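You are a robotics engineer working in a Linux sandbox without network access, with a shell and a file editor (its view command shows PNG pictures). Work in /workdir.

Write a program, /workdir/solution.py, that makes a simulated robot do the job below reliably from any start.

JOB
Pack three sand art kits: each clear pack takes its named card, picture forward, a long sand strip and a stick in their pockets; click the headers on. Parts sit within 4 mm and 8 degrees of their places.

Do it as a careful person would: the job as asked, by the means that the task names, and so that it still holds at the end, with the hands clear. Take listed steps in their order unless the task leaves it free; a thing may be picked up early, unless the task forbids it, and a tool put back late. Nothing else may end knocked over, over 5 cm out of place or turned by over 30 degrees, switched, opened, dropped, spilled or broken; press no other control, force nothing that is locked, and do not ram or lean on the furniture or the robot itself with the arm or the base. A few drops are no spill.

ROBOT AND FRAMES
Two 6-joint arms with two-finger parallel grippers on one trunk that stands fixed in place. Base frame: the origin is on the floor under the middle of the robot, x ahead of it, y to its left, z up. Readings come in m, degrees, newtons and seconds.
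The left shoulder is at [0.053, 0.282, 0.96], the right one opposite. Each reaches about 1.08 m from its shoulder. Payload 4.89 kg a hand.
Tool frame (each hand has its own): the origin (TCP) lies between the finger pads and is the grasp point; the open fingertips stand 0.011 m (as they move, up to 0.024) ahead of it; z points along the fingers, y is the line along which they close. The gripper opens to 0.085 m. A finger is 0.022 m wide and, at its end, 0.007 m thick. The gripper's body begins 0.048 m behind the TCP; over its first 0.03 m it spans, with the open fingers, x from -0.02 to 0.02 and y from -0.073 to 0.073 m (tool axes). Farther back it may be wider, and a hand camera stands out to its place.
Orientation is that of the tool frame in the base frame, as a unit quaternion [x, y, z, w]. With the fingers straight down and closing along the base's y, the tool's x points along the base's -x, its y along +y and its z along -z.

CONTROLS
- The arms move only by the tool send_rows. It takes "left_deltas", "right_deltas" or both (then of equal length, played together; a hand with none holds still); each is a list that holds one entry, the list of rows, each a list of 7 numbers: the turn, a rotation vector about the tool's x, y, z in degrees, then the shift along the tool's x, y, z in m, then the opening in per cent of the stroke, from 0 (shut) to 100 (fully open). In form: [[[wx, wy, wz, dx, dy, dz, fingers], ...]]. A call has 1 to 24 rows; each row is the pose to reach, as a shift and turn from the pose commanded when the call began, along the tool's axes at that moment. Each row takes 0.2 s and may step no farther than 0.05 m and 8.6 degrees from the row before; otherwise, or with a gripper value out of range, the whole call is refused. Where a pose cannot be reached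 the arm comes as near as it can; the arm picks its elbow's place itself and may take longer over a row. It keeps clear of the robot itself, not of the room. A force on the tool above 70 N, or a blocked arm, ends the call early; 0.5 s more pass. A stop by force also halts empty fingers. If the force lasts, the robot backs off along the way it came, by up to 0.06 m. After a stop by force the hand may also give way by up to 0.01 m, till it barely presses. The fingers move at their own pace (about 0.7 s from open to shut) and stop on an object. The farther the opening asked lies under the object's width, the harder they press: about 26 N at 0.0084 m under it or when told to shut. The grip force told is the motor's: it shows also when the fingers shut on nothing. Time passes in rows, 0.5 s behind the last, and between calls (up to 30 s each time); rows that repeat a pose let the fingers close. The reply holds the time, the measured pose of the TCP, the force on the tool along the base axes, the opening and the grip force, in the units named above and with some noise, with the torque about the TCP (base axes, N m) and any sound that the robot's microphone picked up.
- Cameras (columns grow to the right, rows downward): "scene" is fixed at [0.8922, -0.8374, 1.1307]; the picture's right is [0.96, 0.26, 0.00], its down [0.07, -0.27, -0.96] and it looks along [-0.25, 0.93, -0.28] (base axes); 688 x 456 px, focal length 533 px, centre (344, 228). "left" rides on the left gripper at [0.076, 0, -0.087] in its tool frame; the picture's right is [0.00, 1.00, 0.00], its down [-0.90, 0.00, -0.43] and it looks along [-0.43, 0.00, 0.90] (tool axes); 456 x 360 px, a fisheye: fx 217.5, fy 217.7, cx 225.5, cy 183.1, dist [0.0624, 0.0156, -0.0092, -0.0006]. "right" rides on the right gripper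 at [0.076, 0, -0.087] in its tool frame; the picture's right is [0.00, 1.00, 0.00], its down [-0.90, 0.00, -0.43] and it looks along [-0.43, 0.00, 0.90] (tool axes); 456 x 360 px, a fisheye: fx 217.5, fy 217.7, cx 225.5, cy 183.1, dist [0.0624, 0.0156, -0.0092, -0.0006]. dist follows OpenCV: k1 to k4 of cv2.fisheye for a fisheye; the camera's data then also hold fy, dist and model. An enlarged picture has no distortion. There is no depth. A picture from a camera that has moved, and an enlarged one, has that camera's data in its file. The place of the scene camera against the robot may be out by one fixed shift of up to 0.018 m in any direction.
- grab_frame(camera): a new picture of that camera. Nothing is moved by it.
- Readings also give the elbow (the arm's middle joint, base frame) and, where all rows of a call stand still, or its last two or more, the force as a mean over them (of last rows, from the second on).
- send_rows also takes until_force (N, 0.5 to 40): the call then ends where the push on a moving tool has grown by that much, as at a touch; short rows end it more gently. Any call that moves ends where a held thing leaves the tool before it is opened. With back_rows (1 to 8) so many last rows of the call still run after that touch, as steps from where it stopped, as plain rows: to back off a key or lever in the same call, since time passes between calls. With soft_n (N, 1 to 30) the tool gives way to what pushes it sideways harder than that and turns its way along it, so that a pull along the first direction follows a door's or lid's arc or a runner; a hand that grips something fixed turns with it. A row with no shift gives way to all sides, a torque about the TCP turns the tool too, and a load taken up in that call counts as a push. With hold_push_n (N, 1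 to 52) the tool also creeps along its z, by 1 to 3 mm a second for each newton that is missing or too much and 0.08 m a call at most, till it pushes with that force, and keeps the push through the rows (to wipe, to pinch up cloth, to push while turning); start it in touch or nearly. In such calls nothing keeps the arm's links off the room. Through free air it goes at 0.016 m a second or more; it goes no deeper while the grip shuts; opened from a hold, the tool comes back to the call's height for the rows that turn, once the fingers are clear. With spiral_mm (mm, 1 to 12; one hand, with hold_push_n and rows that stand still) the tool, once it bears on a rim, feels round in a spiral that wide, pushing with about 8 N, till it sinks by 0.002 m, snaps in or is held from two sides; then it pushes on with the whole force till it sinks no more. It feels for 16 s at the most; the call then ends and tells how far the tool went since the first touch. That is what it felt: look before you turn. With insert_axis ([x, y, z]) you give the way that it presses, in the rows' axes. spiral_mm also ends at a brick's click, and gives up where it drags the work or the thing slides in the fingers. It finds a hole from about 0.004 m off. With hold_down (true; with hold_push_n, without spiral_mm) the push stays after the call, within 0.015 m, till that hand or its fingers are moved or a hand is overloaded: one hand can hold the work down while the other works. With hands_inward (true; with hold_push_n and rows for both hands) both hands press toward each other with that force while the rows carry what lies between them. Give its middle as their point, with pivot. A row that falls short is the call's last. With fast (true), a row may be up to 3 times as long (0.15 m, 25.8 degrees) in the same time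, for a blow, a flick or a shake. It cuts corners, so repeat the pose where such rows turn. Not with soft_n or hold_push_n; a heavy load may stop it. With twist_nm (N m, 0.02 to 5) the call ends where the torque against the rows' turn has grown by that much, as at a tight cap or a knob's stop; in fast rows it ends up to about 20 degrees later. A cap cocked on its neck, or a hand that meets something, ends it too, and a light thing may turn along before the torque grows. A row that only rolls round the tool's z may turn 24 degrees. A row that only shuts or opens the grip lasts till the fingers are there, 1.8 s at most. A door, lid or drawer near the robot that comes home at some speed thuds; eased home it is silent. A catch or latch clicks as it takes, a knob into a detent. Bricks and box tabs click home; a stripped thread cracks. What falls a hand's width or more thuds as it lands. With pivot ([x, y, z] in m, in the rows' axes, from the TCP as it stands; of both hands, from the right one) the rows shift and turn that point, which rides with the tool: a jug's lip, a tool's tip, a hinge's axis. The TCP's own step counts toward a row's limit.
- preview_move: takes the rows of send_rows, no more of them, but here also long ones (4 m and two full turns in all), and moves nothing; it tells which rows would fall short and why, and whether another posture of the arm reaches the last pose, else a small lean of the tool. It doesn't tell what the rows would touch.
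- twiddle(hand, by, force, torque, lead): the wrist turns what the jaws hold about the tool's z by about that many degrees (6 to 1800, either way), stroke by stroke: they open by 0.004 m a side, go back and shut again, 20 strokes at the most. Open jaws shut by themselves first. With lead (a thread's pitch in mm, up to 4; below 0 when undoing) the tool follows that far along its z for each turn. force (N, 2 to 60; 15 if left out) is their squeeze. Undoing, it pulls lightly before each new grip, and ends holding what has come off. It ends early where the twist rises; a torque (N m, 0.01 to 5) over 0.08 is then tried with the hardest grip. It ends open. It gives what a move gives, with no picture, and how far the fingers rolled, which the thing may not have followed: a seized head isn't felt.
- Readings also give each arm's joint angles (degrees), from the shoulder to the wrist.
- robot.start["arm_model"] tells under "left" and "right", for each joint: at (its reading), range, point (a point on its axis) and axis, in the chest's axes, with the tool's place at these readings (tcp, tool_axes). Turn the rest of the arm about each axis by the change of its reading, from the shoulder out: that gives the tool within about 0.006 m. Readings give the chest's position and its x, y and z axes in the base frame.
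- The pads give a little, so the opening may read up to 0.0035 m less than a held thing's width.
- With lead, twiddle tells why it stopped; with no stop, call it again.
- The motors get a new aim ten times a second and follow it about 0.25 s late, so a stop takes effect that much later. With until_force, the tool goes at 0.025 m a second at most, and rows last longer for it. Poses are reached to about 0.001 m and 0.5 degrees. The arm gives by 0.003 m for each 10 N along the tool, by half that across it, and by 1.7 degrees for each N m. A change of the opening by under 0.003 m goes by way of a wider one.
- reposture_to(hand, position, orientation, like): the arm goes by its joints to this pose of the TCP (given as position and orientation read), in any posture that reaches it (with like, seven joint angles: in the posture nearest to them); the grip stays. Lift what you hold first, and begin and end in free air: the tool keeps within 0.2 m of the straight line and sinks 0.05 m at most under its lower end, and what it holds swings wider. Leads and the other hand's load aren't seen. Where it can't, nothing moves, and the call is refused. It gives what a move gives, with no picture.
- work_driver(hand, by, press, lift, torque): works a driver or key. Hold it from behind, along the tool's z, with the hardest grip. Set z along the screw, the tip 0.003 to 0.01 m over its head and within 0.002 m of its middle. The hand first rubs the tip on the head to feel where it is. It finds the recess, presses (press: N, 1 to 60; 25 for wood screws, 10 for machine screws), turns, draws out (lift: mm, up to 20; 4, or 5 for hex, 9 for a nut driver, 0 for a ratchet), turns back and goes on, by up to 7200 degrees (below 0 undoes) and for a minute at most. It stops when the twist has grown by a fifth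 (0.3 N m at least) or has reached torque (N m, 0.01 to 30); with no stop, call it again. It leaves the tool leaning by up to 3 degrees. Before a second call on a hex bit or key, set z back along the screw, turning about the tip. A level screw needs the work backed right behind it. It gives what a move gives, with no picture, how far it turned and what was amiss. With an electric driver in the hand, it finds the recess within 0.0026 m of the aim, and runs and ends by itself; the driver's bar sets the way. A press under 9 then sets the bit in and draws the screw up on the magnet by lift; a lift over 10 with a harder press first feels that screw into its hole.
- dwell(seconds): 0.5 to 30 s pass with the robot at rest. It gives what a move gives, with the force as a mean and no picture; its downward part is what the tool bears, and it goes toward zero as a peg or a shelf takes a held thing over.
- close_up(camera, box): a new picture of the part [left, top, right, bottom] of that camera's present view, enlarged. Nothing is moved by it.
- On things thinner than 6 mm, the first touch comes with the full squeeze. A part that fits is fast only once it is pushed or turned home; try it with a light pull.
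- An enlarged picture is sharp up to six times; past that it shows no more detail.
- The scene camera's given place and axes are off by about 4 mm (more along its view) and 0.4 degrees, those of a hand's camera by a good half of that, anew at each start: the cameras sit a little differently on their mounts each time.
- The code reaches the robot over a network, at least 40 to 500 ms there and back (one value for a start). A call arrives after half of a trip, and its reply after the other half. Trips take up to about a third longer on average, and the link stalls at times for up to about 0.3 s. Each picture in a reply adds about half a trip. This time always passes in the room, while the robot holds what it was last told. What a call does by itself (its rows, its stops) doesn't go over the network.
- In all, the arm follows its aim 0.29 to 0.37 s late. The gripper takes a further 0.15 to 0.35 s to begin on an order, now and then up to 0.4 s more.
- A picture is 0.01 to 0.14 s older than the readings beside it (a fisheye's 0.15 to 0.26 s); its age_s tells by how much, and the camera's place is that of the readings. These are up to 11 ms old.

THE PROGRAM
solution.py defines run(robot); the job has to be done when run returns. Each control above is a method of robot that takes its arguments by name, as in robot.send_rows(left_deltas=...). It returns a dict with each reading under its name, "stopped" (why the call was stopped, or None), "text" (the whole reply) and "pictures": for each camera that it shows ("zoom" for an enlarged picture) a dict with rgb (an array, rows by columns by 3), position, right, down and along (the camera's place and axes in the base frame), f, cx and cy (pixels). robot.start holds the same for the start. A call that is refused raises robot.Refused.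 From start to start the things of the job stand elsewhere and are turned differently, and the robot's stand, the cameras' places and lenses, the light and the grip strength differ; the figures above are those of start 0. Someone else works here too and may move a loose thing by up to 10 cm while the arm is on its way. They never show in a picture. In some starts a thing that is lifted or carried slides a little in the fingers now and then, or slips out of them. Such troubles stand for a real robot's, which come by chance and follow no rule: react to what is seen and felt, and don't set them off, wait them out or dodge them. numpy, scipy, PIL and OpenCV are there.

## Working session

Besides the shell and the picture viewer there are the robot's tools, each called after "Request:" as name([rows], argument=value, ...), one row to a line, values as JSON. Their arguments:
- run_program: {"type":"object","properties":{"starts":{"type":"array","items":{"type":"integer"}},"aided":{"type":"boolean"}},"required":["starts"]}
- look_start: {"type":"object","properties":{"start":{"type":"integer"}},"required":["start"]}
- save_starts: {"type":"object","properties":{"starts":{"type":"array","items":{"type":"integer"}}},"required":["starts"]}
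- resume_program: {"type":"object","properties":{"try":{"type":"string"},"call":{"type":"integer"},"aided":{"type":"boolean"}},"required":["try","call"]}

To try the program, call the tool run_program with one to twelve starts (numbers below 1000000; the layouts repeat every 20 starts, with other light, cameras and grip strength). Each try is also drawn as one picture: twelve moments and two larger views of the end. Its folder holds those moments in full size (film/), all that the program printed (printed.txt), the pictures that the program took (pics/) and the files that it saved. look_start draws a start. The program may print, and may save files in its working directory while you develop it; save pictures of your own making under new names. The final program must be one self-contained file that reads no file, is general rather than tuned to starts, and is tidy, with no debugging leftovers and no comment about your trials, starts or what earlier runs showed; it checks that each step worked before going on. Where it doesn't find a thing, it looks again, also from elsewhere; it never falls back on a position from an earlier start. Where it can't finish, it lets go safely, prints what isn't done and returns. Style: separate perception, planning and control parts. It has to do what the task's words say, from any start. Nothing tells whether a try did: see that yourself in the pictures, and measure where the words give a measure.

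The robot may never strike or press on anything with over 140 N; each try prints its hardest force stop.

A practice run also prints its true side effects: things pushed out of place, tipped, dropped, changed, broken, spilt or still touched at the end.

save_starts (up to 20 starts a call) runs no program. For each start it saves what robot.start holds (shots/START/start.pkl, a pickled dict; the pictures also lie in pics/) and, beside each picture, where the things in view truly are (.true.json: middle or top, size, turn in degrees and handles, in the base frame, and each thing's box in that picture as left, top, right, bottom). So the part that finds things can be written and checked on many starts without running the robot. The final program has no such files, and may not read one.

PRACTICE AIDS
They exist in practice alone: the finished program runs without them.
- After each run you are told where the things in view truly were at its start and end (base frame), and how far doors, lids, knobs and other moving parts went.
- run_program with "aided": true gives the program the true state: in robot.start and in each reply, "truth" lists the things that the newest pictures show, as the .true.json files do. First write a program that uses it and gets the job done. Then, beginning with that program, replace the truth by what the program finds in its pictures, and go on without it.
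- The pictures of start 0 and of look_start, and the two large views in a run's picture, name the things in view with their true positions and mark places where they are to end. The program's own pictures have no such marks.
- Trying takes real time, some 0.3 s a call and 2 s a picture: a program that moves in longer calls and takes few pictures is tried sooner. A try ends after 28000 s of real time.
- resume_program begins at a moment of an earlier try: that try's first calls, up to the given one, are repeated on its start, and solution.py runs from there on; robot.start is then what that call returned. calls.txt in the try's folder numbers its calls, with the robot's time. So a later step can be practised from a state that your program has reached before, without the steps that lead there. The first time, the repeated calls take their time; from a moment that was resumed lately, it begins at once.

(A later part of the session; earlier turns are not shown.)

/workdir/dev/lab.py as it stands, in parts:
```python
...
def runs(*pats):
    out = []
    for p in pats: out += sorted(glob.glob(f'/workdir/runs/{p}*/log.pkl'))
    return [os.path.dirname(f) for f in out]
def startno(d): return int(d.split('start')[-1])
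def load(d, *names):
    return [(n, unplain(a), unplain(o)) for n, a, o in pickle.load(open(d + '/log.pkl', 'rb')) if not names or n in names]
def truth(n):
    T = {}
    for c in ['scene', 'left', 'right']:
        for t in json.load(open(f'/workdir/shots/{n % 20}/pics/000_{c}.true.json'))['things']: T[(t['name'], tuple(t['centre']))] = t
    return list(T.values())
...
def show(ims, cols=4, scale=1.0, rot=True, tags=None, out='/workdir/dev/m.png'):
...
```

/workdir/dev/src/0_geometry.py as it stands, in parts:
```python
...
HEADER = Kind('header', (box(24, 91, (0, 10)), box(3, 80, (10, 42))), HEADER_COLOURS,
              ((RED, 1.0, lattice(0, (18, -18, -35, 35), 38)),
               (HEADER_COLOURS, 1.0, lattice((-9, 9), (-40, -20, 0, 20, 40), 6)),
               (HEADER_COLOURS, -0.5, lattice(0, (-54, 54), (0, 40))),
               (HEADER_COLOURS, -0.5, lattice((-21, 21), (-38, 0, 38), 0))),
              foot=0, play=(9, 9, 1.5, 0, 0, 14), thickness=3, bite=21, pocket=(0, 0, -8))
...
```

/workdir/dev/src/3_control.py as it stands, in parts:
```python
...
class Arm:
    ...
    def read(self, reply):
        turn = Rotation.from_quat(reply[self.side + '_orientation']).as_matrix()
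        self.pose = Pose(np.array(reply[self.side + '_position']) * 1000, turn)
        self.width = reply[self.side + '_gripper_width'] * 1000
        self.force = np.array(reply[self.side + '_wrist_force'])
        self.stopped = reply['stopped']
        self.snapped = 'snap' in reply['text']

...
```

```bash
cd /workdir/dev; cat spy.py; echo ------; cat wrap.py; echo ------; cat lab.py; echo ------; cat ov.py; echo -----; cat only_first.py; cat ../layouts.txt; ls ../runs ../runs/013*; nproc; free -g
```

```text
SPY = ['camera_mount', 'spot_stand', 'measure_stand', 'spot_parts', 'measure_parts', 'measure_pack', 'measure_across', 'measure_rim', 'measure_along', 'name_prints']
SAID = []
def say(*a):
    SAID.append(' '.join(str(np.round(x, 1)) if isinstance(x, np.ndarray) else str(x) for x in a))
    open('said.txt', 'w').write('\n'.join(SAID) + '\n')
_read = Arm.read
def _read2(self, reply):
    _read(self, reply)
    extra = [l for l in reply['text'].split('\n') if l.strip() and not l.startswith(('left_', 'right_', 'chest', 'clock')) and 'joints allow' not in l]
    if extra and reply['clock']: say('    !', self.side, reply['clock'], self.pose.p, round(self.width, 1), ' | '.join(extra)[:200])
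Arm.read = _read2
_move = Arm.move
def _move2(self, *g, **k):
    ok = _move(self, *g, **k)
    if not ok: say('    short', self.side, self.pose.coords(), g[-1].coords())
    return ok
Arm.move = _move2
_grip = Arm.grip
def _grip2(self, o):
    _grip(self, o)
    if o == 0: say('  grip', round(self.width, 1), self.force)
Arm.grip = _grip2
------


# ---------------------------------------------------------------- development wrapper
import pickle, time, traceback
DEVLOG = []
def plain(o, seen={}):
    if isinstance(o, View):
        if not hasattr(o, '_png'):
            o._png = cv2.imencode('.png', o.picture['rgb'])[1].tobytes()
        pic = {k: v for k, v in o.picture.items() if k != 'rgb'}
        ok = o.picture['rgb'].reshape(-1, 3).astype(float).sum(0)
        return {'_': 'View', 'png': o._png, 'pic': pic, 'tool': plain(o.tool), 'camera': plain(o.camera), 'balance': o.rgb.reshape(-1, 3).astype(float).sum(0) / ok}
    if isinstance(o, Pose): return {'_': 'Pose', 'p': o.p, 'R': o.R}
    if type(o).__name__ == 'Kind': return {'_': 'Kind', 'name': o.name}
    if isinstance(o, tuple) and hasattr(o, '_fields'): return tuple(plain(x) for x in o)
    if isinstance(o, (list, tuple)): return type(o)(plain(x) for x in o)
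    if isinstance(o, dict): return {k: plain(v) for k, v in o.items()}
    if hasattr(o, '__dataclass_fields__'): return {'_': 'data', 'cls': type(o).__name__, 'f': {k: plain(getattr(o, k)) for k in o.__dataclass_fields__}}
    if callable(o): return None
    return o
def note(name, *args, out=None):
    DEVLOG.append((name, plain(args), plain(out)))
def _spy(name):
    f = globals()[name]
    def g(*a, **k):
        args = plain(a)
        out = f(*a, **k)
        DEVLOG.append((name, args, plain(out)))
        return out
    globals()[name] = g
for _n in SPY:
    if _n in globals(): _spy(_n)
_run = run
def run(robot):
    try:
        _run(robot)
    except Exception:
        print(traceback.format_exc()[-1500:])
    finally:
        pickle.dump(DEVLOG, open('log.pkl', 'wb'))
------
import pickle, glob, json, sys, os
exec(''.join(open(f).read() for f in sorted(glob.glob('/workdir/dev/src/*.py'))))
np.set_printoptions(precision=2, suppress=True, linewidth=170)
def unplain(o):
    if isinstance(o, dict) and o.get('_') == 'View':
        pic = dict(o['pic'], rgb=cv2.imdecode(np.frombuffer(o['png'], np.uint8), 1))
        tool = unplain(o['tool'])
        return View(pic, tool, tool.inv() @ unplain(o['camera']), o['balance'])
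    if isinstance(o, dict) and o.get('_') == 'Pose': return Pose(o['p'], o['R'])
    if isinstance(o, dict) and o.get('_') == 'Kind': return globals()[o['name'].upper()]
    if isinstance(o, dict) and o.get('_') == 'data': return globals()[o['cls']](**unplain(o['f']))
    if isinstance(o, (list, tuple)): return type(o)(unplain(x) for x in o)
    if isinstance(o, dict): return {k: unplain(v) for k, v in o.items()}
    return o
def runs(*pats):
    out = []
    for p in pats: out += sorted(glob.glob(f'/workdir/runs/{p}*/log.pkl'))
    return [os.path.dirname(f) for f in out]
def startno(d): return int(d.split('start')[-1])
def load(d, *names):
    return [(n, unplain(a), unplain(o)) for n, a, o in pickle.load(open(d + '/log.pkl', 'rb')) if not names or n in names]
def truth(n):
    T = {}
    for c in ['scene', 'left', 'right']:
        for t in json.load(open(f'/workdir/shots/{n % 20}/pics/000_{c}.true.json'))['things']: T[(t['name'], tuple(t['centre']))] = t
    return list(T.values())
def img(v): return np.ascontiguousarray(np.clip(v.rgb, 0, 255).astype(np.uint8)[:, :, ::-1])
def dots(im, v, P, col=(0, 0, 255), r=0):
    for q in v.project(np.atleast_2d(P)):
        if abs(q).max() < 5000: cv2.circle(im, (int(round(q[0])), int(round(q[1]))), r, col, -1)
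    return im
def show(ims, cols=4, scale=1.0, rot=True, tags=None, out='/workdir/dev/m.png'):
    ims = [img(i) if isinstance(i, View) else i for i in ims]
    ims = [np.ascontiguousarray(i[::-1, ::-1]) if rot else i for i in ims]
    ims = [cv2.resize(i, None, fx=scale, fy=scale, interpolation=cv2.INTER_AREA if scale < 1 else cv2.INTER_CUBIC) for i in ims]
    ims = [cv2.cvtColor(i, cv2.COLOR_GRAY2BGR) if i.ndim == 2 else i for i in ims]
    h = max(i.shape[0] for i in ims); w = max(i.shape[1] for i in ims)
    M = np.zeros((-(-len(ims) // cols) * h, cols * w, 3), np.uint8)
    for k, im in enumerate(ims):
        if tags: cv2.putText(im, str(tags[k]), (3, 13), 0, 0.45, (255, 0, 255), 1)
        y, x = k // cols * h, k % cols * w
        M[y:y + im.shape[0], x:x + im.shape[1]] = im
    cv2.imwrite(out, M)
------
exec(open('/workdir/dev/lab.py').read())
def overlay(name,a):
    v=a[0]; im=img(v); f=globals()[name]; f(*a); p,q=f.dbg
    boxes={'measure_pack':[BACK_BOARD+(0,y,0) for y in PACK_OFFSETS],'measure_rim':[b+(0,y,0) for y in PACK_OFFSETS for b in (RIM,BACK_BOARD)]}.get(name) or a[1].boxes
    dots(im,v,p@outline(boxes,p.inv()@v.camera.p,2.5)[0])
    return im,(a[-1].inv()@p).coords(),q
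if __name__=='__main__':
    ims=[];tags=[]
    for d in runs(sys.argv[1]):
        for n,a,o in load(d,*sys.argv[2].split(',')):
            im,c,q=overlay(n,a); print(len(ims),n,c,round(q,2)); ims.append(im); tags.append(f'{len(ims)-1} {n[8:]} {q:.2f}')
    sel=[int(x) for x in sys.argv[5:]] or range(len(ims))
    show([ims[i] for i in sel],int(sys.argv[3]),float(sys.argv[4]),tags=[tags[i] for i in sel])
-----

def _work(self):
    self.find_stand()
    for kind, index in ((CARD, 0), (CARD, 2), (STRIP, 0), (STICK, 0), (HEADER, 0)):
        self.pack_part(kind, index)
        self.done.add((kind, index))
Packer.work = _work
Packer.NUDGES = Packer.NUDGES[1:5]
== 0 [0.5803, 0.2607, 1.0763] [0.5269, -0.1909, 1.0953] [ 0.8922 -0.8374  1.1307] 532.6 217.5
    car card [0.815, 0.342, 0.824] -90.0 3 ;    clear triple pack [0.756, 0.115, 0.829] -90.0 2 ;    deer card [0.703, 0.498, 0.824] -90.0 3 ;    fish card [0.759, 0.42, 0.824] -90.0 3 ;    bamboo stick [0.704, -0.139, 0.809] -90.0 3;    bamboo stick [0.764, -0.139, 0.809] -90.0 3;    bamboo stick [0.824, -0.139, 0.809] -90.0 3;    sand strip [0.702, -0.095, 0.798] -90.0 0;    sand strip [0.762, -0.095, 0.798] -90.0 0;    sand strip [0.822, -0.095, 0.798] -90.0 0;    red header [0.756, -0.225, 0.781] 57.0 0 ;    red header [0.881, -0.175, 0.781] -116.0 0 ;    red header [0.893, -0.309, 0.781] 95.0 0 ;
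== 1 [0.5537, 0.2645, 1.1131] [0.5353, -0.1657, 1.1108] [ 1.1476 -0.7258  1.1646] 516.7 217.5
    car card [0.765, 0.342, 0.824] -90.0 3 ;    clear triple pack [0.706, 0.115, 0.829] -90.0 2 ;    deer card [0.653, 0.498, 0.824] -90.0 3 ;    fish card [0.709, 0.42, 0.824] -90.0 3 ;    bamboo stick [0.654, -0.139, 0.809] -90.0 3;    bamboo stick [0.714, -0.139, 0.809] -90.0 3;    bamboo stick [0.774, -0.139, 0.809] -90.0 3;    sand strip [0.652, -0.095, 0.798] -90.0 0;    sand strip [0.712, -0.095, 0.798] -90.0 0;    sand strip [0.772, -0.095, 0.798] -90.0 0;    red header [0.709, -0.244, 0.781] -24.0 0 ;    red header [0.803, -0.346, 0.781] -48.0 0 ;    red header [0.833, -0.208, 0.781] 83.0 0 ;
== 2 [0.5116, 0.2295, 1.1486] [0.5099, -0.2321, 1.1241] [ 0.216  -0.7871  1.3097] 622.1 217.5
    car card [0.765, 0.242, 0.824] -90.0 3 ;    clear triple pack [0.706, 0.015, 0.829] -90.0 2 ;    deer card [0.653, 0.398, 0.824] -90.0 3 ;    fish card [0.709, 0.32, 0.824] -90.0 3 ;    bamboo stick [0.654, -0.239, 0.809] -90.0 3;    bamboo stick [0.714, -0.239, 0.809] -90.0 3;    bamboo stick [0.774, -0.239, 0.809] -90.0 3;    sand strip [0.652, -0.195, 0.798] -90.0 0;    sand strip [0.712, -0.195, 0.798] -90.0 0;    sand strip [0.772, -0.195, 0.798] -90.0 0;    red header [0.617, -0.085, 0.781] -85.0 0 ;    red header [0.73, -0.403, 0.781] -127.0 0 ;    red header [0.831, -0.314, 0.781] -94.0 0 ;
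== 3 [0.5545, 0.0816, 1.1059] [0.6907, -0.408, 1.067] [ 1.145  -0.7371  1.2029] 525.8 217.5
    car card [0.715, 0.192, 0.824] -90.0 3 ;    clear triple pack [0.656, -0.035, 0.829] -90.0 2 ;    deer card [0.603, 0.348, 0.824] -90.0 3 ;    fish card [0.659, 0.27, 0.824] -90.0 3 ;   ?? {'name': 'green mat', 'centre': [0.898, -0.364, 0.761], 'corners': [[0.973, -0.515, 0.761], [0.964, -0.215, 0.761], [0.823, -0.215, 0.761], [0.832, -0.516, 0.761]], 'top_z': 0.769, 'box': [173, 192, 317, 247]}
    bamboo stick [0.604, -0.289, 0.809] -90.0 3;    bamboo stick [0.664, -0.289, 0.809] -90.0 3;    bamboo stick [0.724, -0.289, 0.809] -90.0 3;    sand strip [0.602, -0.245, 0.798] -90.0 0;    sand strip [0.662, -0.245, 0.798] -90.0 0;    sand strip [0.722, -0.245, 0.798] -90.0 0;    red header [0.653, -0.442, 0.781] 102.0 0 ;    red header [0.781, -0.374, 0.781] 91.0 0 ;    red header [0.796, -0.26, 0.781] 87.0 0 ;    small usb plug [0.746, -0.073, 0.763] -30.0 0 ;
== 4 [0.5368, 0.1624, 1.1688] [0.615, -0.4242, 1.1624] [ 0.1316 -0.6556  1.1805] 626.4 217.5
    car card [0.865, 0.242, 0.824] -90.0 3 ;    deer card [0.753, 0.398, 0.824] -90.0 3 ;    fish card [0.809, 0.32, 0.824] -90.0 3 ;    bamboo stick [0.754, -0.239, 0.809] -90.0 3;    bamboo stick [0.814, -0.239, 0.809] -90.0 3;    bamboo stick [0.874, -0.239, 0.809] -90.0 3;    sand strip [0.752, -0.195, 0.798] -90.0 0;    sand strip [0.812, -0.195, 0.798] -90.0 0;    sand strip [0.872, -0.195, 0.798] -90.0 0;    red header [0.851, -0.415, 0.781] 3.0 0 ;    red header [0.873, -0.298, 0.781] -137.0 0 ;    red header [0.943, -0.106, 0.781] -18.0 0 ;
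== 5 [0.5483, 0.1163, 1.1493] [0.5037, -0.371, 1.1654] [ 0.1618 -0.7316  1.3186] 626.4 217.5
    car card [0.865, 0.142, 0.824] -90.0 3 ;    deer card [0.753, 0.298, 0.824] -90.0 3 ;    fish card [0.809, 0.22, 0.824] -90.0 3 ;    bamboo stick [0.754, -0.339, 0.809] -90.0 3;    bamboo stick [0.814, -0.339, 0.809] -90.0 3;    bamboo stick [0.874, -0.339, 0.809] -90.0 3;    sand strip [0.752, -0.295, 0.798] -90.0 0;    sand strip [0.812, -0.295, 0.798] -90.0 0;    sand strip [0.872, -0.295, 0.798] -90.0 0;    red header [0.749, -0.472, 0.781] 92.0 0 ;    red header [0.934, -0.47, 0.781] 87.0 0 ;    red header [0.952, -0.235, 0.781] 11.0 0 ;
== 6 [0.5761, 0.2322, 1.0673] [0.5249, -0.1972, 1.1472] [1.3883 0.6285 1.1903] 605.4 217.5
    car card [0.765, 0.342, 0.824] -90.0 3 ;    clear triple pack [0.706, 0.115, 0.829] -90.0 2 ;    deer card [0.653, 0.498, 0.824] -90.0 3 ;    fish card [0.709, 0.42, 0.824] -90.0 3 ;    bamboo stick [0.654, -0.139, 0.809] -90.0 3;    bamboo stick [0.714, -0.139, 0.809] -90.0 3;    bamboo stick [0.774, -0.139, 0.809] -90.0 3;    sand strip [0.652, -0.095, 0.798] -90.0 0;    sand strip [0.712, -0.095, 0.798] -90.0 0;    sand strip [0.772, -0.095, 0.798] -90.0 0;    red header [0.642, -0.257, 0.781] 102.0 0 ;    red header [0.734, -0.213, 0.781] 17.0 0 ;    red header [0.841, -0.259, 0.781] -88.0 0 ;    small usb plug [0.796, 0.077, 0.763] -30.0 0 ;
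== 7 [0.5313, 0.1784, 1.117] [0.6013, -0.2453, 1.1185] [ 1.2954 -0.69    1.2853] 521.4 217.5
    car card [0.865, 0.292, 0.824] -90.0 3 ;    clear triple pack [0.806, 0.065, 0.829] -90.0 2 ;    deer card [0.753, 0.448, 0.824] -90.0 3 ;    fish card [0.809, 0.37, 0.824] -90.0 3 ;    bamboo stick [0.754, -0.189, 0.809] -90.0 3;    bamboo stick [0.814, -0.189, 0.809] -90.0 3;    bamboo stick [0.874, -0.189, 0.809] -90.0 3;    sand strip [0.752, -0.145, 0.798] -90.0 0;    sand strip [0.812, -0.145, 0.798] -90.0 0;    sand strip [0.872, -0.145, 0.798] -90.0 0;    red header [0.727, -0.031, 0.781] 120.0 0 ;    red header [0.803, -0.428, 0.781] -66.0 0 ;    red header [0.909, -0.305, 0.781] 120.0 0 ;
== 8 [0.5901, 0.1477, 1.1153] [0.5423, -0.2571, 1.1541] [1.4736 0.3933 1.2618] 555.9 217.5
    car card [0.815, 0.242, 0.824] -90.0 3 ;    clear triple pack [0.756, 0.015, 0.829] -90.0 2 ;    deer card [0.703, 0.398, 0.824] -90.0 3 ;    fish card [0.759, 0.32, 0.824] -90.0 3 ;    bamboo stick [0.704, -0.239, 0.809] -90.0 3;    bamboo stick [0.764, -0.239, 0.809] -90.0 3;    bamboo stick [0.824, -0.239, 0.809] -90.0 3;    sand strip [0.702, -0.195, 0.798] -90.0 0;    sand strip [0.762, -0.195, 0.798] -90.0 0;    sand strip [0.822, -0.195, 0.798] -90.0 0;    red header [0.726, -0.321, 0.781] 11.0 0 ;    red header [0.728, -0.449, 0.781] 137.0 0 ;    red header [0.883, -0.391, 0.781] -119.0 0 ;
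== 9 [0.5859, 0.1832, 1.0793] [0.6234, -0.3139, 1.0926] [ 0.9976 -0.846   1.326 ] 469.5 217.5
    car card [0.715, 0.192, 0.824] -90.0 3 ;    clear triple pack [0.656, -0.035, 0.829] -90.0 2 ;    deer card [0.603, 0.348, 0.824] -90.0 3 ;    fish card [0.659, 0.27, 0.824] -90.0 3 ;   ?? {'name': 'green mat', 'centre': [0.898, -0.364, 0.761], 'corners': [[0.973, -0.515, 0.761], [0.964, -0.215, 0.761], [0.823, -0.215, 0.761], [0.832, -0.516, 0.761]], 'top_z': 0.769, 'box': [141, 212, 269, 260]}
    large usb plug [0.855, 0.154, 0.763] -90.0 0 ;    bamboo stick [0.604, -0.289, 0.809] -90.0 3;    bamboo stick [0.664, -0.289, 0.809] -90.0 3;    bamboo stick [0.724, -0.289, 0.809] -90.0 3;    sand strip [0.602, -0.245, 0.798] -90.0 0;    sand strip [0.662, -0.245, 0.798] -90.0 0;    sand strip [0.722, -0.245, 0.798] -90.0 0;    red header [0.649, -0.437, 0.781] -53.0 0 ;    red header [0.778, -0.204, 0.781] 122.0 0 ;    red header [0.785, -0.453, 0.781] 88.0 0 ;    small usb plug [0.746, -0.073, 0.763] -30.0 0 ;
== 10 [0.4593, 0.1186, 1.1739] [0.5075, -0.2376, 1.1121] [ 1.0902 -0.7096  1.1716] 528.3 217.5
    car card [0.765, 0.292, 0.824] -90.0 3 ;    clear triple pack [0.706, 0.065, 0.829] -90.0 2 ;    deer card [0.653, 0.448, 0.824] -90.0 3 ;    fish card [0.709, 0.37, 0.824] -90.0 3 ;    bamboo stick [0.654, -0.189, 0.809] -90.0 3;    bamboo stick [0.714, -0.189, 0.809] -90.0 3;    bamboo stick [0.774, -0.189, 0.809] -90.0 3;    sand strip [0.652, -0.145, 0.798] -90.0 0;    sand strip [0.712, -0.145, 0.798] -90.0 0;    sand strip [0.772, -0.145, 0.798] -90.0 0;    red header [0.725, -0.325, 0.781] 55.0 0 ;    red header [0.825, -0.06, 0.781] -4.0 0 ;    red header [0.828, -0.218, 0.781] 76.0 0 ;
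== 11 [0.5932, 0.1497, 1.0803] [0.5093, -0.234, 1.1602] [ 1.0612 -0.6499  1.2811] 522.8 217.5
    car card [0.765, 0.242, 0.824] -90.0 3 ;    clear triple pack [0.706, 0.015, 0.829] -90.0 2 ;    deer card [0.653, 0.398, 0.824] -90.0 3 ;    fish card [0.709, 0.32, 0.824] -90.0 3 ;    large usb plug [0.905, 0.204, 0.763] -90.0 0 ;    bamboo stick [0.654, -0.239, 0.809] -90.0 3;    bamboo stick [0.714, -0.239, 0.809] -90.0 3;    bamboo stick [0.774, -0.239, 0.809] -90.0 3;    sand strip [0.652, -0.195, 0.798] -90.0 0;    sand strip [0.712, -0.195, 0.798] -90.0 0;    sand strip [0.772, -0.195, 0.798] -90.0 0;    red header [0.645, -0.104, 0.781] -88.0 0 ;    red header [0.682, -0.311, 0.781] -154.0 0 ;    red header [0.846, -0.121, 0.781] -80.0 0 ;    small usb plug [0.796, -0.023, 0.763] -30.0 0 ;
== 12 [0.5373, 0.1599, 1.1074] [0.4517, -0.3319, 1.1567] [1.4866 0.3053 1.3006] 572.3 217.5
    car card [0.815, 0.192, 0.824] -90.0 3 ;    clear triple pack [0.756, -0.035, 0.829] -90.0 2 ;    deer card [0.703, 0.348, 0.824] -90.0 3 ;    fish card [0.759, 0.27, 0.824] -90.0 3 ;    bamboo stick [0.704, -0.289, 0.809] -90.0 3;    bamboo stick [0.764, -0.289, 0.809] -90.0 3;    bamboo stick [0.824, -0.289, 0.809] -90.0 3;    sand strip [0.702, -0.245, 0.798] -90.0 0;    sand strip [0.762, -0.245, 0.798] -90.0 0;    sand strip [0.822, -0.245, 0.798] -90.0 0;    red header [0.7, -0.389, 0.781] -88.0 0 ;    red header [0.827, -0.37, 0.781] -3.0 0 ;    red header [0.844, -0.454, 0.781] -115.0 0 ;
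== 13 [0.4674, 0.0796, 1.141] [0.5567, -0.3483, 1.1236] [1.4461 0.3127 1.3207] 598.4 217.5
    car card [0.815, 0.142, 0.824] -90.0 3 ;    clear triple pack [0.756, -0.085, 0.829] -90.0 2 ;    deer card [0.703, 0.298, 0.824] -90.0 3 ;    fish card [0.759, 0.22, 0.824] -90.0 3 ;    bamboo stick [0.704, -0.339, 0.809] -90.0 3;    bamboo stick [0.764, -0.339, 0.809] -90.0 3;    bamboo stick [0.824, -0.339, 0.809] -90.0 3;    sand strip [0.702, -0.295, 0.798] -90.0 0;    sand strip [0.762, -0.295, 0.798] -90.0 0;    sand strip [0.822, -0.295, 0.798] -90.0 0;    red header [0.695, -0.432, 0.781] -89.0 0 ;    red header [0.763, -0.432, 0.781] -87.0 0 ;    red header [0.848, -0.474, 0.781] 66.0 0 ;
== 14 [0.5331, 0.1728, 1.1723] [0.5983, -0.36, 1.159] [ 1.0007 -1.1953  1.2155] 626.4 217.5
    car card [0.815, 0.242, 0.824] -90.0 3 ;    clear triple pack [0.756, 0.015, 0.829] -90.0 2 ;    deer card [0.703, 0.398, 0.824] -90.0 3 ;    fish card [0.759, 0.32, 0.824] -90.0 3 ;    bamboo stick [0.704, -0.239, 0.809] -90.0 3;    bamboo stick [0.764, -0.239, 0.809] -90.0 3;    bamboo stick [0.824, -0.239, 0.809] -90.0 3;    sand strip [0.702, -0.195, 0.798] -90.0 0;    sand strip [0.762, -0.195, 0.798] -90.0 0;    sand strip [0.822, -0.195, 0.798] -90.0 0;    red header [0.734, -0.397, 0.781] 33.0 0 ;    red header [0.815, -0.323, 0.781] 97.0 0 ;    red header [0.893, -0.247, 0.781] -79.0 0 ;
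== 15 [0.4706, 0.059, 1.1384] [0.6598, -0.3745, 1.1091] [ 1.1819 -0.8526  1.2019] 511.1 217.5
    car card [0.865, 0.192, 0.824] -90.0 3 ;    deer card [0.753, 0.348, 0.824] -90.0 3 ;    fish card [0.809, 0.27, 0.824] -90.0 3 ;    bamboo stick [0.754, -0.289, 0.809] -90.0 3;    bamboo stick [0.814, -0.289, 0.809] -90.0 3;    bamboo stick [0.874, -0.289, 0.809] -90.0 3;    sand strip [0.752, -0.245, 0.798] -90.0 0;    sand strip [0.812, -0.245, 0.798] -90.0 0;    sand strip [0.872, -0.245, 0.798] -90.0 0;    red header [0.756, -0.132, 0.781] -98.0 0 ;    red header [0.849, -0.466, 0.781] 71.0 0 ;    red header [0.929, -0.165, 0.781] 19.0 0 ;
== 16 [0.5281, 0.1881, 1.1726] [0.5459, -0.2545, 1.0884] [ 1.6266 -0.0942  1.3098] 559.8 217.5
    car card [0.915, 0.242, 0.824] -90.0 3 ;    deer card [0.803, 0.398, 0.824] -90.0 3 ;    fish card [0.859, 0.32, 0.824] -90.0 3 ;    bamboo stick [0.804, -0.239, 0.809] -90.0 3;    bamboo stick [0.864, -0.239, 0.809] -90.0 3;    bamboo stick [0.924, -0.239, 0.809] -90.0 3;    sand strip [0.802, -0.195, 0.798] -90.0 0;    sand strip [0.862, -0.195, 0.798] -90.0 0;    sand strip [0.922, -0.195, 0.798] -90.0 0;    red header [0.791, -0.369, 0.781] -108.0 0 ;    red header [0.849, -0.407, 0.781] -87.0 0 ;    red header [0.922, -0.413, 0.781] 95.0 0 ;
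== 17 [0.5695, 0.2474, 1.167] [0.6259, -0.2433, 1.1071] [1.4464 0.4783 1.1954] 573.6 217.5
    car card [0.765, 0.342, 0.824] -90.0 3 ;    clear triple pack [0.706, 0.115, 0.829] -90.0 2 ;    deer card [0.653, 0.498, 0.824] -90.0 3 ;    fish card [0.709, 0.42, 0.824] -90.0 3 ;    bamboo stick [0.654, -0.139, 0.809] -90.0 3;    bamboo stick [0.714, -0.139, 0.809] -90.0 3;    bamboo stick [0.774, -0.139, 0.809] -90.0 3;    sand strip [0.652, -0.095, 0.798] -90.0 0;    sand strip [0.712, -0.095, 0.798] -90.0 0;    sand strip [0.772, -0.095, 0.798] -90.0 0;    red header [0.696, -0.342, 0.781] -33.0 0 ;    red header [0.803, 0.001, 0.781] 123.0 0 ;    red header [0.819, -0.229, 0.781] 58.0 0 ;
== 18 [0.5166, 0.2178, 1.1359] [0.5129, -0.2255, 1.089] [ 1.494  -0.3899  1.3519] 539.0 217.5
    car card [0.865, 0.292, 0.824] -90.0 3 ;    clear triple pack [0.806, 0.065, 0.829] -90.0 2 ;    deer card [0.753, 0.448, 0.824] -90.0 3 ;    fish card [0.809, 0.37, 0.824] -90.0 3 ;    bamboo stick [0.754, -0.189, 0.809] -90.0 3;    bamboo stick [0.814, -0.189, 0.809] -90.0 3;    bamboo stick [0.874, -0.189, 0.809] -90.0 3;    sand strip [0.752, -0.145, 0.798] -90.0 0;    sand strip [0.812, -0.145, 0.798] -90.0 0;    sand strip [0.872, -0.145, 0.798] -90.0 0;    red header [0.794, -0.316, 0.781] -57.0 0 ;    red header [0.805, -0.106, 0.781] 179.0 0 ;    red header [0.92, -0.348, 0.781] 113.0 0 ;
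== 19 [0.5381, 0.1575, 1.1121] [0.5522, -0.2399, 1.1335] [ 1.4964 -0.2679  1.1669] 584.9 217.5
    car card [0.765, 0.292, 0.824] -90.0 3 ;    clear triple pack [0.706, 0.065, 0.829] -90.0 2 ;    deer card [0.653, 0.448, 0.824] -90.0 3 ;    fish card [0.709, 0.37, 0.824] -90.0 3 ;    bamboo stick [0.654, -0.189, 0.809] -90.0 3;    bamboo stick [0.714, -0.189, 0.809] -90.0 3;    bamboo stick [0.774, -0.189, 0.809] -90.0 3;    sand strip [0.652, -0.145, 0.798] -90.0 0;    sand strip [0.712, -0.145, 0.798] -90.0 0;    sand strip [0.772, -0.145, 0.798] -90.0 0;    red header [0.67, -0.401, 0.781] 95.0 0 ;    red header [0.798, -0.315, 0.781] -138.0 0 ;    red header [0.834, -0.13, 0.781] -94.0 0 ;
../runs:
002_start1
003_start0
004_start0
005_start0
006_start0
007_start0
008_start0
009_start0
009_start1
009_start2
009_start3
010_start0
011_start0
012_start13
012_start16
012_start3
012_start7
013_start1

../runs/013_start1:
calls.txt
film
film.png
log.pkl
pics
printed.txt
said.txt
solution.py
2
               total        used        free      shared  buff/cache   available
Mem:               3           0           3           0           0           3
Swap:              0           0           0
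```

```bash
cd /workdir/dev; cut -c1-170 ../runs/013_start1/said.txt | head -70; ls -la --time-style=full-iso ../runs/013_start1 | head; python3 ov.py 013 measure_along 5 0.75
```

```text
    ! left 1.9 [ 598.   230.7 1142. ] 85.3 left joints allow a turn about the tool's z of: [180.0, -160.0]
    ! left 5.7 [ 591.1  399.4 1116.5] 85.3 left joints allow a turn about the tool's z of: [160.0, -180.0]
    ! right 7.7 [ 599.3 -229.8 1142.3] 85.1 right joints allow a turn about the tool's z of: [160.0, -180.0]
    ! right 11.4 [ 588.7 -400.3 1116.2] 85.1 right joints allow a turn about the tool's z of: [180.0, -160.0]
    ! left 19.1 [ 591.3  101.1 1002.5] 85.3 left joints allow a turn about the tool's z of: [200.0, -150.0]
    ! left 22.5 [ 638.3  105.4 1020.8] 85.3 left joints allow a turn about the tool's z of: [190.0, -150.0]
    ! left 27.2 [ 590.4  399.7 1118.3] 85.3 left joints allow a turn about the tool's z of: [160.0, -180.0]
    ! right 31.1 [ 591.   101.3 1002.3] 85.1 right joints allow a turn about the tool's z of: [140.0, -200.0]
    ! right 34.6 [ 639.4  105.7 1021. ] 85.1 right joints allow a turn about the tool's z of: [150.0, -200.0]
    ! right 40.5 [ 591.8 -400.1 1116.7] 85.1 right joints allow a turn about the tool's z of: [180.0, -160.0]
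    ! left 42.9 [ 600.2  230.  1142.2] 85.3 left joints allow a turn about the tool's z of: [180.0, -160.0]
    ! left 46.3 [536.9 371.9 965.6] 85.3 left joints allow a turn about the tool's z of: [180.0, -170.0]
    ! left 49.2 [584.8 290.1 965.3] 85.3 left joints allow a turn about the tool's z of: [220.0, -120.0]
card 0 cost 0
    ! left 57.0 [ 701.5  411.1 1031.7] 23.1 left joints allow a turn about the tool's z of: [80.0, -260.0]
    ! left 58.8 [ 712.   421.2 1038.3] 23.1 left joints allow a turn about the tool's z of: [70.0, -270.0]
    ! left 61.2 [713.5 422.  926.5] 23.1 left joints allow a turn about the tool's z of: [70.0, -270.0]
    ! left 62.6 [713.  422.5 926.4] 23.1 left joints allow a turn about the tool's z of: [70.0, -270.0]
    ! left 64.0 [712.  421.9 926.5] 23.1 left joints allow a turn about the tool's z of: [70.0, -270.0]
    ! left 65.3 [713.2 421.6 926.5] 23.1 left joints allow a turn about the tool's z of: [70.0, -270.0]
    ! left 66.7 [713.2 421.6 926.4] 23.1 left joints allow a turn about the tool's z of: [70.0, -270.0]
    ! left 69.3 [713.  421.9 886.6] 23.1 left joints allow a turn about the tool's z of: [70.0, -270.0]
    ! left 71.3 [712.8 421.9 886.7] 1.1 left joints allow a turn about the tool's z of: [70.0, -270.0]
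  grip 1.1 [-0.7 -0.2 -0.4]
    ! left 73.7 [712.4 421.6 936.3] 1.1 left joints allow a turn about the tool's z of: [70.0, -270.0]
    ! left 75.7 [ 712.8  422.2 1039. ] 1.1 left joints allow a turn about the tool's z of: [70.0, -270.0]
    ! left 78.3 [ 685.5  213.  1038.1] 1.1 left joints allow a turn about the tool's z of: [90.0, -260.0]
    ! right 83.5 [593.5 210.2 914.4] 85.1 right joints allow a turn about the tool's z of: [140.0, -200.0]
    ! left 87.7 [ 704.   214.4 1017.6] 1.1 left joints allow a turn about the tool's z of: [90.0, -260.0]
    ! left 89.1 [ 703.9  214.3 1017.7] 1.1 left joints allow a turn about the tool's z of: [90.0, -260.0]
    ! left 90.5 [ 704.6  214.8 1017.8] 1.1 left joints allow a turn about the tool's z of: [90.0, -260.0]
    ! left 91.9 [ 704.6  214.8 1017.9] 1.1 left joints allow a turn about the tool's z of: [90.0, -260.0]
    ! left 93.3 [ 704.6  214.8 1017.9] 1.1 left joints allow a turn about the tool's z of: [90.0, -260.0]
    ! left 94.7 [ 703.9  214.1 1018. ] 1.1 left joints allow a turn about the tool's z of: [90.0, -260.0]
  miss [-0.  -1.   0.2 -0.4 -0.2 -0.1]
    ! left 97.4 [ 704.6  214.8 1017.9] 1.1 left joints allow a turn about the tool's z of: [90.0, -260.0]
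    ! left 98.8 [ 704.1  214.3 1017.9] 1.1 left joints allow a turn about the tool's z of: [90.0, -260.0]
    ! left 100.2 [ 704.5  214.8 1017.9] 1.1 left joints allow a turn about the tool's z of: [90.0, -260.0]
    ! left 101.6 [ 704.5  214.7 1018. ] 1.1 left joints allow a turn about the tool's z of: [90.0, -260.0]
    ! left 103.0 [ 703.7  213.9 1017.9] 1.1 left joints allow a turn about the tool's z of: [90.0, -260.0]
  miss [-0.8 -0.4  0.   0.1  0.  -0.1]
    ! left 107.0 [ 704.8  213.3 1004.5] 1.1 left joints allow a turn about the tool's z of: [90.0, -260.0]
  sink 9 9.4 [-0.5 -0.9  0.3] False
    ! left 112.2 [707.9 213.3 921.1] 1.1 left joints allow a turn about the tool's z of: [90.0, -260.0]
  sink 93.1 92.9 [-0.3 -0.5  0.1] False
    ! left 114.0 [707.8 213.3 921.2] 18.0 left joints allow a turn about the tool's z of: [90.0, -260.0]
    ! left 116.2 [705.8 213.4 970.6] 18.0 left joints allow a turn about the tool's z of: [90.0, -260.0]
    ! right 122.0 [ 590.1 -399.7 1116.5] 85.1 right joints allow a turn about the tool's z of: [180.0, -160.0]
card 2 cost 0
    ! left 125.0 [ 655.2  501.  1038.2] 22.6 left joints allow a turn about the tool's z of: [60.0, -280.0]
    ! left 127.4 [656.6 499.7 925.2] 22.6 left joints allow a turn about the tool's z of: [60.0, -280.0]
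    ! left 128.8 [657.4 500.4 926.3] 22.6 left joints allow a turn about the tool's z of: [60.0, -280.0]
    ! left 130.2 [655.9 500.7 926.3] 22.6 left joints allow a turn about the tool's z of: [60.0, -280.0]
    ! left 131.6 [657.4 500.2 925.4] 22.6 left joints allow a turn about the tool's z of: [60.0, -280.0]
    ! left 133.0 [657.4 500.5 926.2] 22.6 left joints allow a turn about the tool's z of: [60.0, -280.0]
    ! left 134.4 [656.7 499.7 926.4] 22.6 left joints allow a turn about the tool's z of: [60.0, -280.0]
    ! left 137.0 [656.3 500.8 886.8] 22.6 left joints allow a turn about the tool's z of: [60.0, -280.0]
    ! left 138.8 [656.3 500.9 886.8] 1.3 left joints allow a turn about the tool's z of: [60.0, -280.0]
  grip 1.3 [0.1 0.8 0.2]
    ! left 141.2 [656.5 500.  934.5] 1.3 left joints allow a turn about the tool's z of: [60.0, -280.0]
    ! left 143.2 [ 656.9  500.2 1039. ] 1.3 left joints allow a turn about the tool's z of: [60.0, -280.0]
    ! left 147.2 [ 684.8   18.5 1038.6] 1.3 left joints allow a turn about the tool's z of: [100.0, -240.0]
    ! right 151.6 [591.7  16.1 914.4] 85.1 right joints allow a turn about the tool's z of: [150.0, -190.0]
    ! left 155.4 [ 704.4   20.4 1017.4] 1.3 left joints allow a turn about the tool's z of: [100.0, -240.0]
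    ! left 156.8 [ 703.7   19.6 1018.4] 1.3 left joints allow a turn about the tool's z of: [100.0, -240.0]
    ! left 158.2 [ 703.8   19.9 1017.3] 1.3 left joints allow a turn about the tool's z of: [100.0, -240.0]
  miss [-0.3 -1.  -0.4 -0.1 -0.1  0.1]
    ! left 160.8 [ 704.6   20.4 1018.1] 1.3 left joints allow a turn about the tool's z of: [100.0, -240.0]
    ! left 162.2 [ 704.5   20.4 1018.1] 1.3 left joints allow a turn about the tool's z of: [100.0, -240.0]
    ! left 163.6 [ 704.5   20.2 1017.4] 1.3 left joints allow a turn about the tool's z of: [100.0, -240.0]
total 13924
drwxr-xr-x  4 agent agent     4096 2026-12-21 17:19:13.850830038 +0000 .
drwxr-xr-x 20 agent agent     4096 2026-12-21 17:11:25.214830038 +0000 ..
-rw-r--r--  1 agent agent     4022 1970-01-01 00:00:00.000000000 +0000 calls.txt
drwxr-xr-x  2 agent agent     4096 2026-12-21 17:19:13.730830038 +0000 film
-rw-r--r--  1 agent agent  1527876 1970-01-01 00:00:00.000000000 +0000 film.png
-rw-r--r--  1 agent agent 12635343 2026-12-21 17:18:54.138830038 +0000 log.pkl
drwxr-xr-x  2 agent agent     4096 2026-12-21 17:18:54.028170339 +0000 pics
-rw-r--r--  1 agent agent        0 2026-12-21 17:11:25.711737484 +0000 printed.txt
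-rw-r--r--  1 agent agent    16268 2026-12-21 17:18:52.514560717 +0000 said.txt
0 measure_along [ 0.   -0.82 -0.12  0.27  0.    0.  ] 1.0
1 measure_along [-0.    0.08  0.08 -0.02  0.    0.  ] 0.99
2 measure_along [ 0.   -0.02 -0.1   0.01  0.   -0.  ] 0.99
3 measure_along [ 0.   -0.42 -0.44  0.11  0.    0.  ] 1.0
4 measure_along [ 0.   -0.96  0.49 -0.02  0.    0.  ] 0.99
5 measure_along [ 0.    0.28 -0.14 -0.03  0.    0.  ] 0.99
6 measure_along [0.   0.22 0.73 0.38 0.   0.  ] 0.87
7 measure_along [ 0.    0.07 13.75  0.18  0.    0.  ] 0.81
8 measure_along [ 0.    0.08 -0.01  0.06  0.    0.  ] 0.77
9 measure_along [ 0.   -0.05 -0.12 -0.06  0.    0.  ] 0.77
10 measure_along [0.   0.63 4.14 0.6  0.   0.  ] 0.97
11 measure_along [ 0.   -0.17  1.73  0.03  0.   -0.  ] 0.97
12 measure_along [-0.   -1.35 -1.63  0.22  0.    0.  ] 0.97
13 measure_along [ 0.   -0.13  0.3  -0.1   0.    0.  ] 0.75
```

View /workdir/dev/m.png

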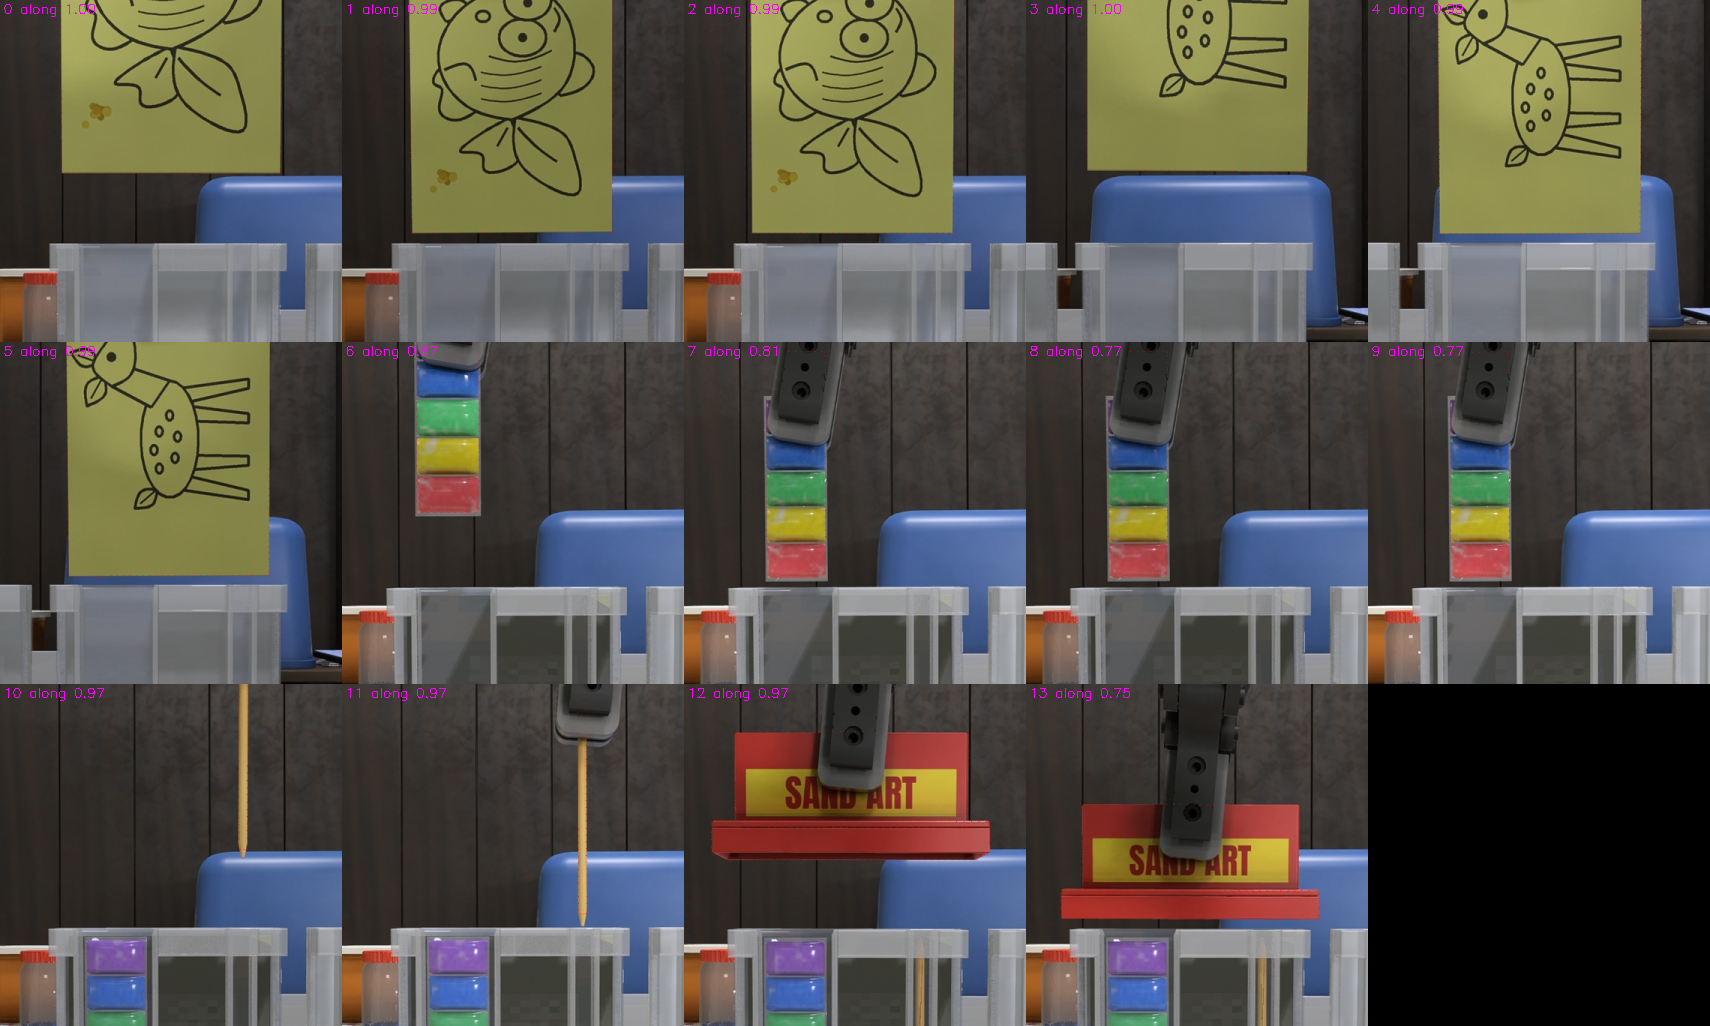

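```bash
cd /workdir/runs; grep -h -i -E "left the|slip|leav|stopped" */printed.txt */said.txt 2>/dev/null | cut -c1-220 | sort | uniq -c | sort -rn | head -12; grep -v "joints allow" 013_start1/said.txt | cut -c1-200 | tail -32; grep -i snap 013_start1/said.txt | cut -c1-260
cd /workdir/dev; cat > t1.py <<'E'
exec(open('/workdir/dev/lab.py').read())
ims=[];tags=[]
for d in runs('012'):
    T=[t for t in truth(startno(d)) if 'header' in t['name']]
    for n,a,o in load(d,'measure_parts'):
        if a[1] is HEADER and o:
            t=min(T,key=lambda t:np.linalg.norm(np.array(t['centre'][:2])*1000-o[0].p[:2]))
            ims.append(a[0][0]); tags.append(f"{startno(d)} {[v for k,v in t.items() if 'turn' in k or 'yaw' in k]}")
print(len(ims)); show(ims[:15],5,0.55,tags=tags)
E
python3 t1.py
```

```text
      1 dict_keys(['stopped', 'text', 'clock', 'left_position', 'left_orientation', 'left_wrist_force', 'left_moment', 'left_gripper_width', 'left_gripper_force', 'left_joint angles', 'left_elbow', 'right_position', 'right_orien
      1  right t 367.7 err [ 0.6 -0.8 12.4] [-0.06 -0.09  0.24] F [-0.1  0.1 -0.1] M [0.01, -0.02, 0.02] w 0.0036 36.2 stopped in row 5 (right hand): the force on the tool changed by as much as was asked; the commanded pose now 
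      1  right t 348.2 err [-1.1  0.7  9.7] [-0.22  1.06 -0.04] F [0.3 0.7 0.6] M [-0.02, 0.01, 0.0] w 0.0035 36.0 stopped in row 5 (right hand): the force on the tool changed by as much as was asked; the commanded pose now lies
      1  right t 340.6 err [0.1 0.8 4.8] [-0.22 -0.56 -0.27] F [0.9 0.8 1.1] M [0.03, -0.21, 0.01] w 0.0037 36.0 stopped in row 7 (right hand): the force on the tool changed by as much as was asked; the commanded pose now lies o
      1  right t 316.6 err [-0.  -0.2  3.5] [-0.22 -0.73 -0.11] F [1.5 0.3 0.2] M [0.0, -0.2, 0.0] w 0.0036 21.4 stopped in row 7 (right hand): the force on the tool changed by as much as was asked; the commanded pose now lies o
      1  right t 311.6 err [-0.3 -0.3 12.7] [0.11 0.07 0.25] F [-0.3 -0.9  2.7] M [0.06, 0.01, -0.01] w 0.0034 36.5 stopped in row 5 (right hand): the force on the tool changed by as much as was asked; the commanded pose now lie
      1  right t 291.8 err [ 1.1 -0.6  5. ] [-0.3  -0.5   0.22] F [ 0.9  0.3 -0.1] M [-0.04, -0.11, -0.03] w 0.0036 21.6 stopped in row 7 (right hand): the force on the tool changed by as much as was asked; the commanded pose no
      1  right t 291.1 err [-0.4  0.  11.5] [0.02 0.64 0.11] F [-0.5  0.8  0.9] M [-0.04, 0.01, 0.01] w 0.0036 21.9 stopped in row 4 (right hand): the force on the tool changed by as much as was asked; the commanded pose now lie
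      1  right t 290.0 err [1.3 0.6 6. ] [ 0.22 -0.96 -0.17] F [ 1.1 -0.3  1.3] M [-0.03, -0.21, -0.01] w 0.0037 36.1 stopped in row 7 (right hand): the force on the tool changed by as much as was asked; the commanded pose now l
      1  right t 253.9 err [  -0.5   -1.  -118.4] [-0.04 -0.31  0.18] F [-0.1  0.2  0.2] M [0.0, 0.04, 0.03] w 0.0001 20.3 stopped in row 1 (right hand): the held thing left the tool; the commanded pose is now the measured one [
      1  right t 238.6 err [-0.1  0.  11.3] [ 0.46 -0.39 -0.15] F [0.7 0.2 0.7] M [0.06, -0.01, 0.01] w 0.0036 22.0 stopped in row 6 (right hand): the force on the tool changed by as much as was asked; the commanded pose now lie
      1  right t 186.4 err [ 1.5 -0.4  0.8] [-0.06 -0.25  0.07] F [-0.3  0.5  0.4] M [0.01, -0.01, 0.0] w 0.0 21.0 stopped in row 4 (right hand): the held thing left the tool; the commanded pose is now the measured one ['stopped
card 0 cost 0
  grip 1.1 [-0.7 -0.2 -0.4]
  miss [-0.  -1.   0.2 -0.4 -0.2 -0.1]
  miss [-0.8 -0.4  0.   0.1  0.  -0.1]
  sink 9 9.4 [-0.5 -0.9  0.3] False
  sink 93.1 92.9 [-0.3 -0.5  0.1] False
card 2 cost 0
  grip 1.3 [0.1 0.8 0.2]
  miss [-0.3 -1.  -0.4 -0.1 -0.1  0.1]
  miss [-0.1  0.2 -0.5 -0.2 -0.1  0.1]
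  sink 9 9.1 [ 1.   0.6 -0.7] False
  sink 93.1 93.5 [-0.1 -0.2  0.4] False
strip 0 cost 5
  grip 5.4 [0.4 0.9 0.2]
  miss [-0.2 -0.1 13.4  0.1  0.2 -0. ]
  miss [-0.2 -0.  13.4  0.2  0.2 -0. ]
  miss [-0.2 -0.1 13.3  0.1  0.2 -0. ]
  sink 9 8.9 [-0.1  0.6 -0.7] False
  sink 29.9 30.1 [-0.4  0.4  0.2] False
stick 0 cost 0
  grip 3.1 [0.2 0.2 0.5]
  miss [ 0.5 -0.1  1.3 -0.2 -0.2  0.2]
  sink 9 9.0 [-0.6  0.  -0.2] False
  sink 59.3 59.9 [0.1 0.8 0.4] False
header 0 cost 0
  grip 3.7 [-0.3 -0.2  0.1]
  miss [ 0.7 -0.2 -0.1  0.1 -0.2  0. ]
  sink 11 7.8 [0.3 0.5 5.6] True
    ! right 385.3 [701.8 210.3 930.2] 3.7 right joints allow a turn about the tool's z of: [230.0, -120.0] | heard: snap
0Traceback (most recent call last):
  File "/workdir/dev/t1.py", line 9, in <module>
    print(len(ims)); show(ims[:15],5,0.55,tags=tags)
                     ~~~~^^^^^^^^^^^^^^^^^^^^^^^^^^^
  File "<string>", line 37, in show
ValueError: max() iterable argument is empty
```

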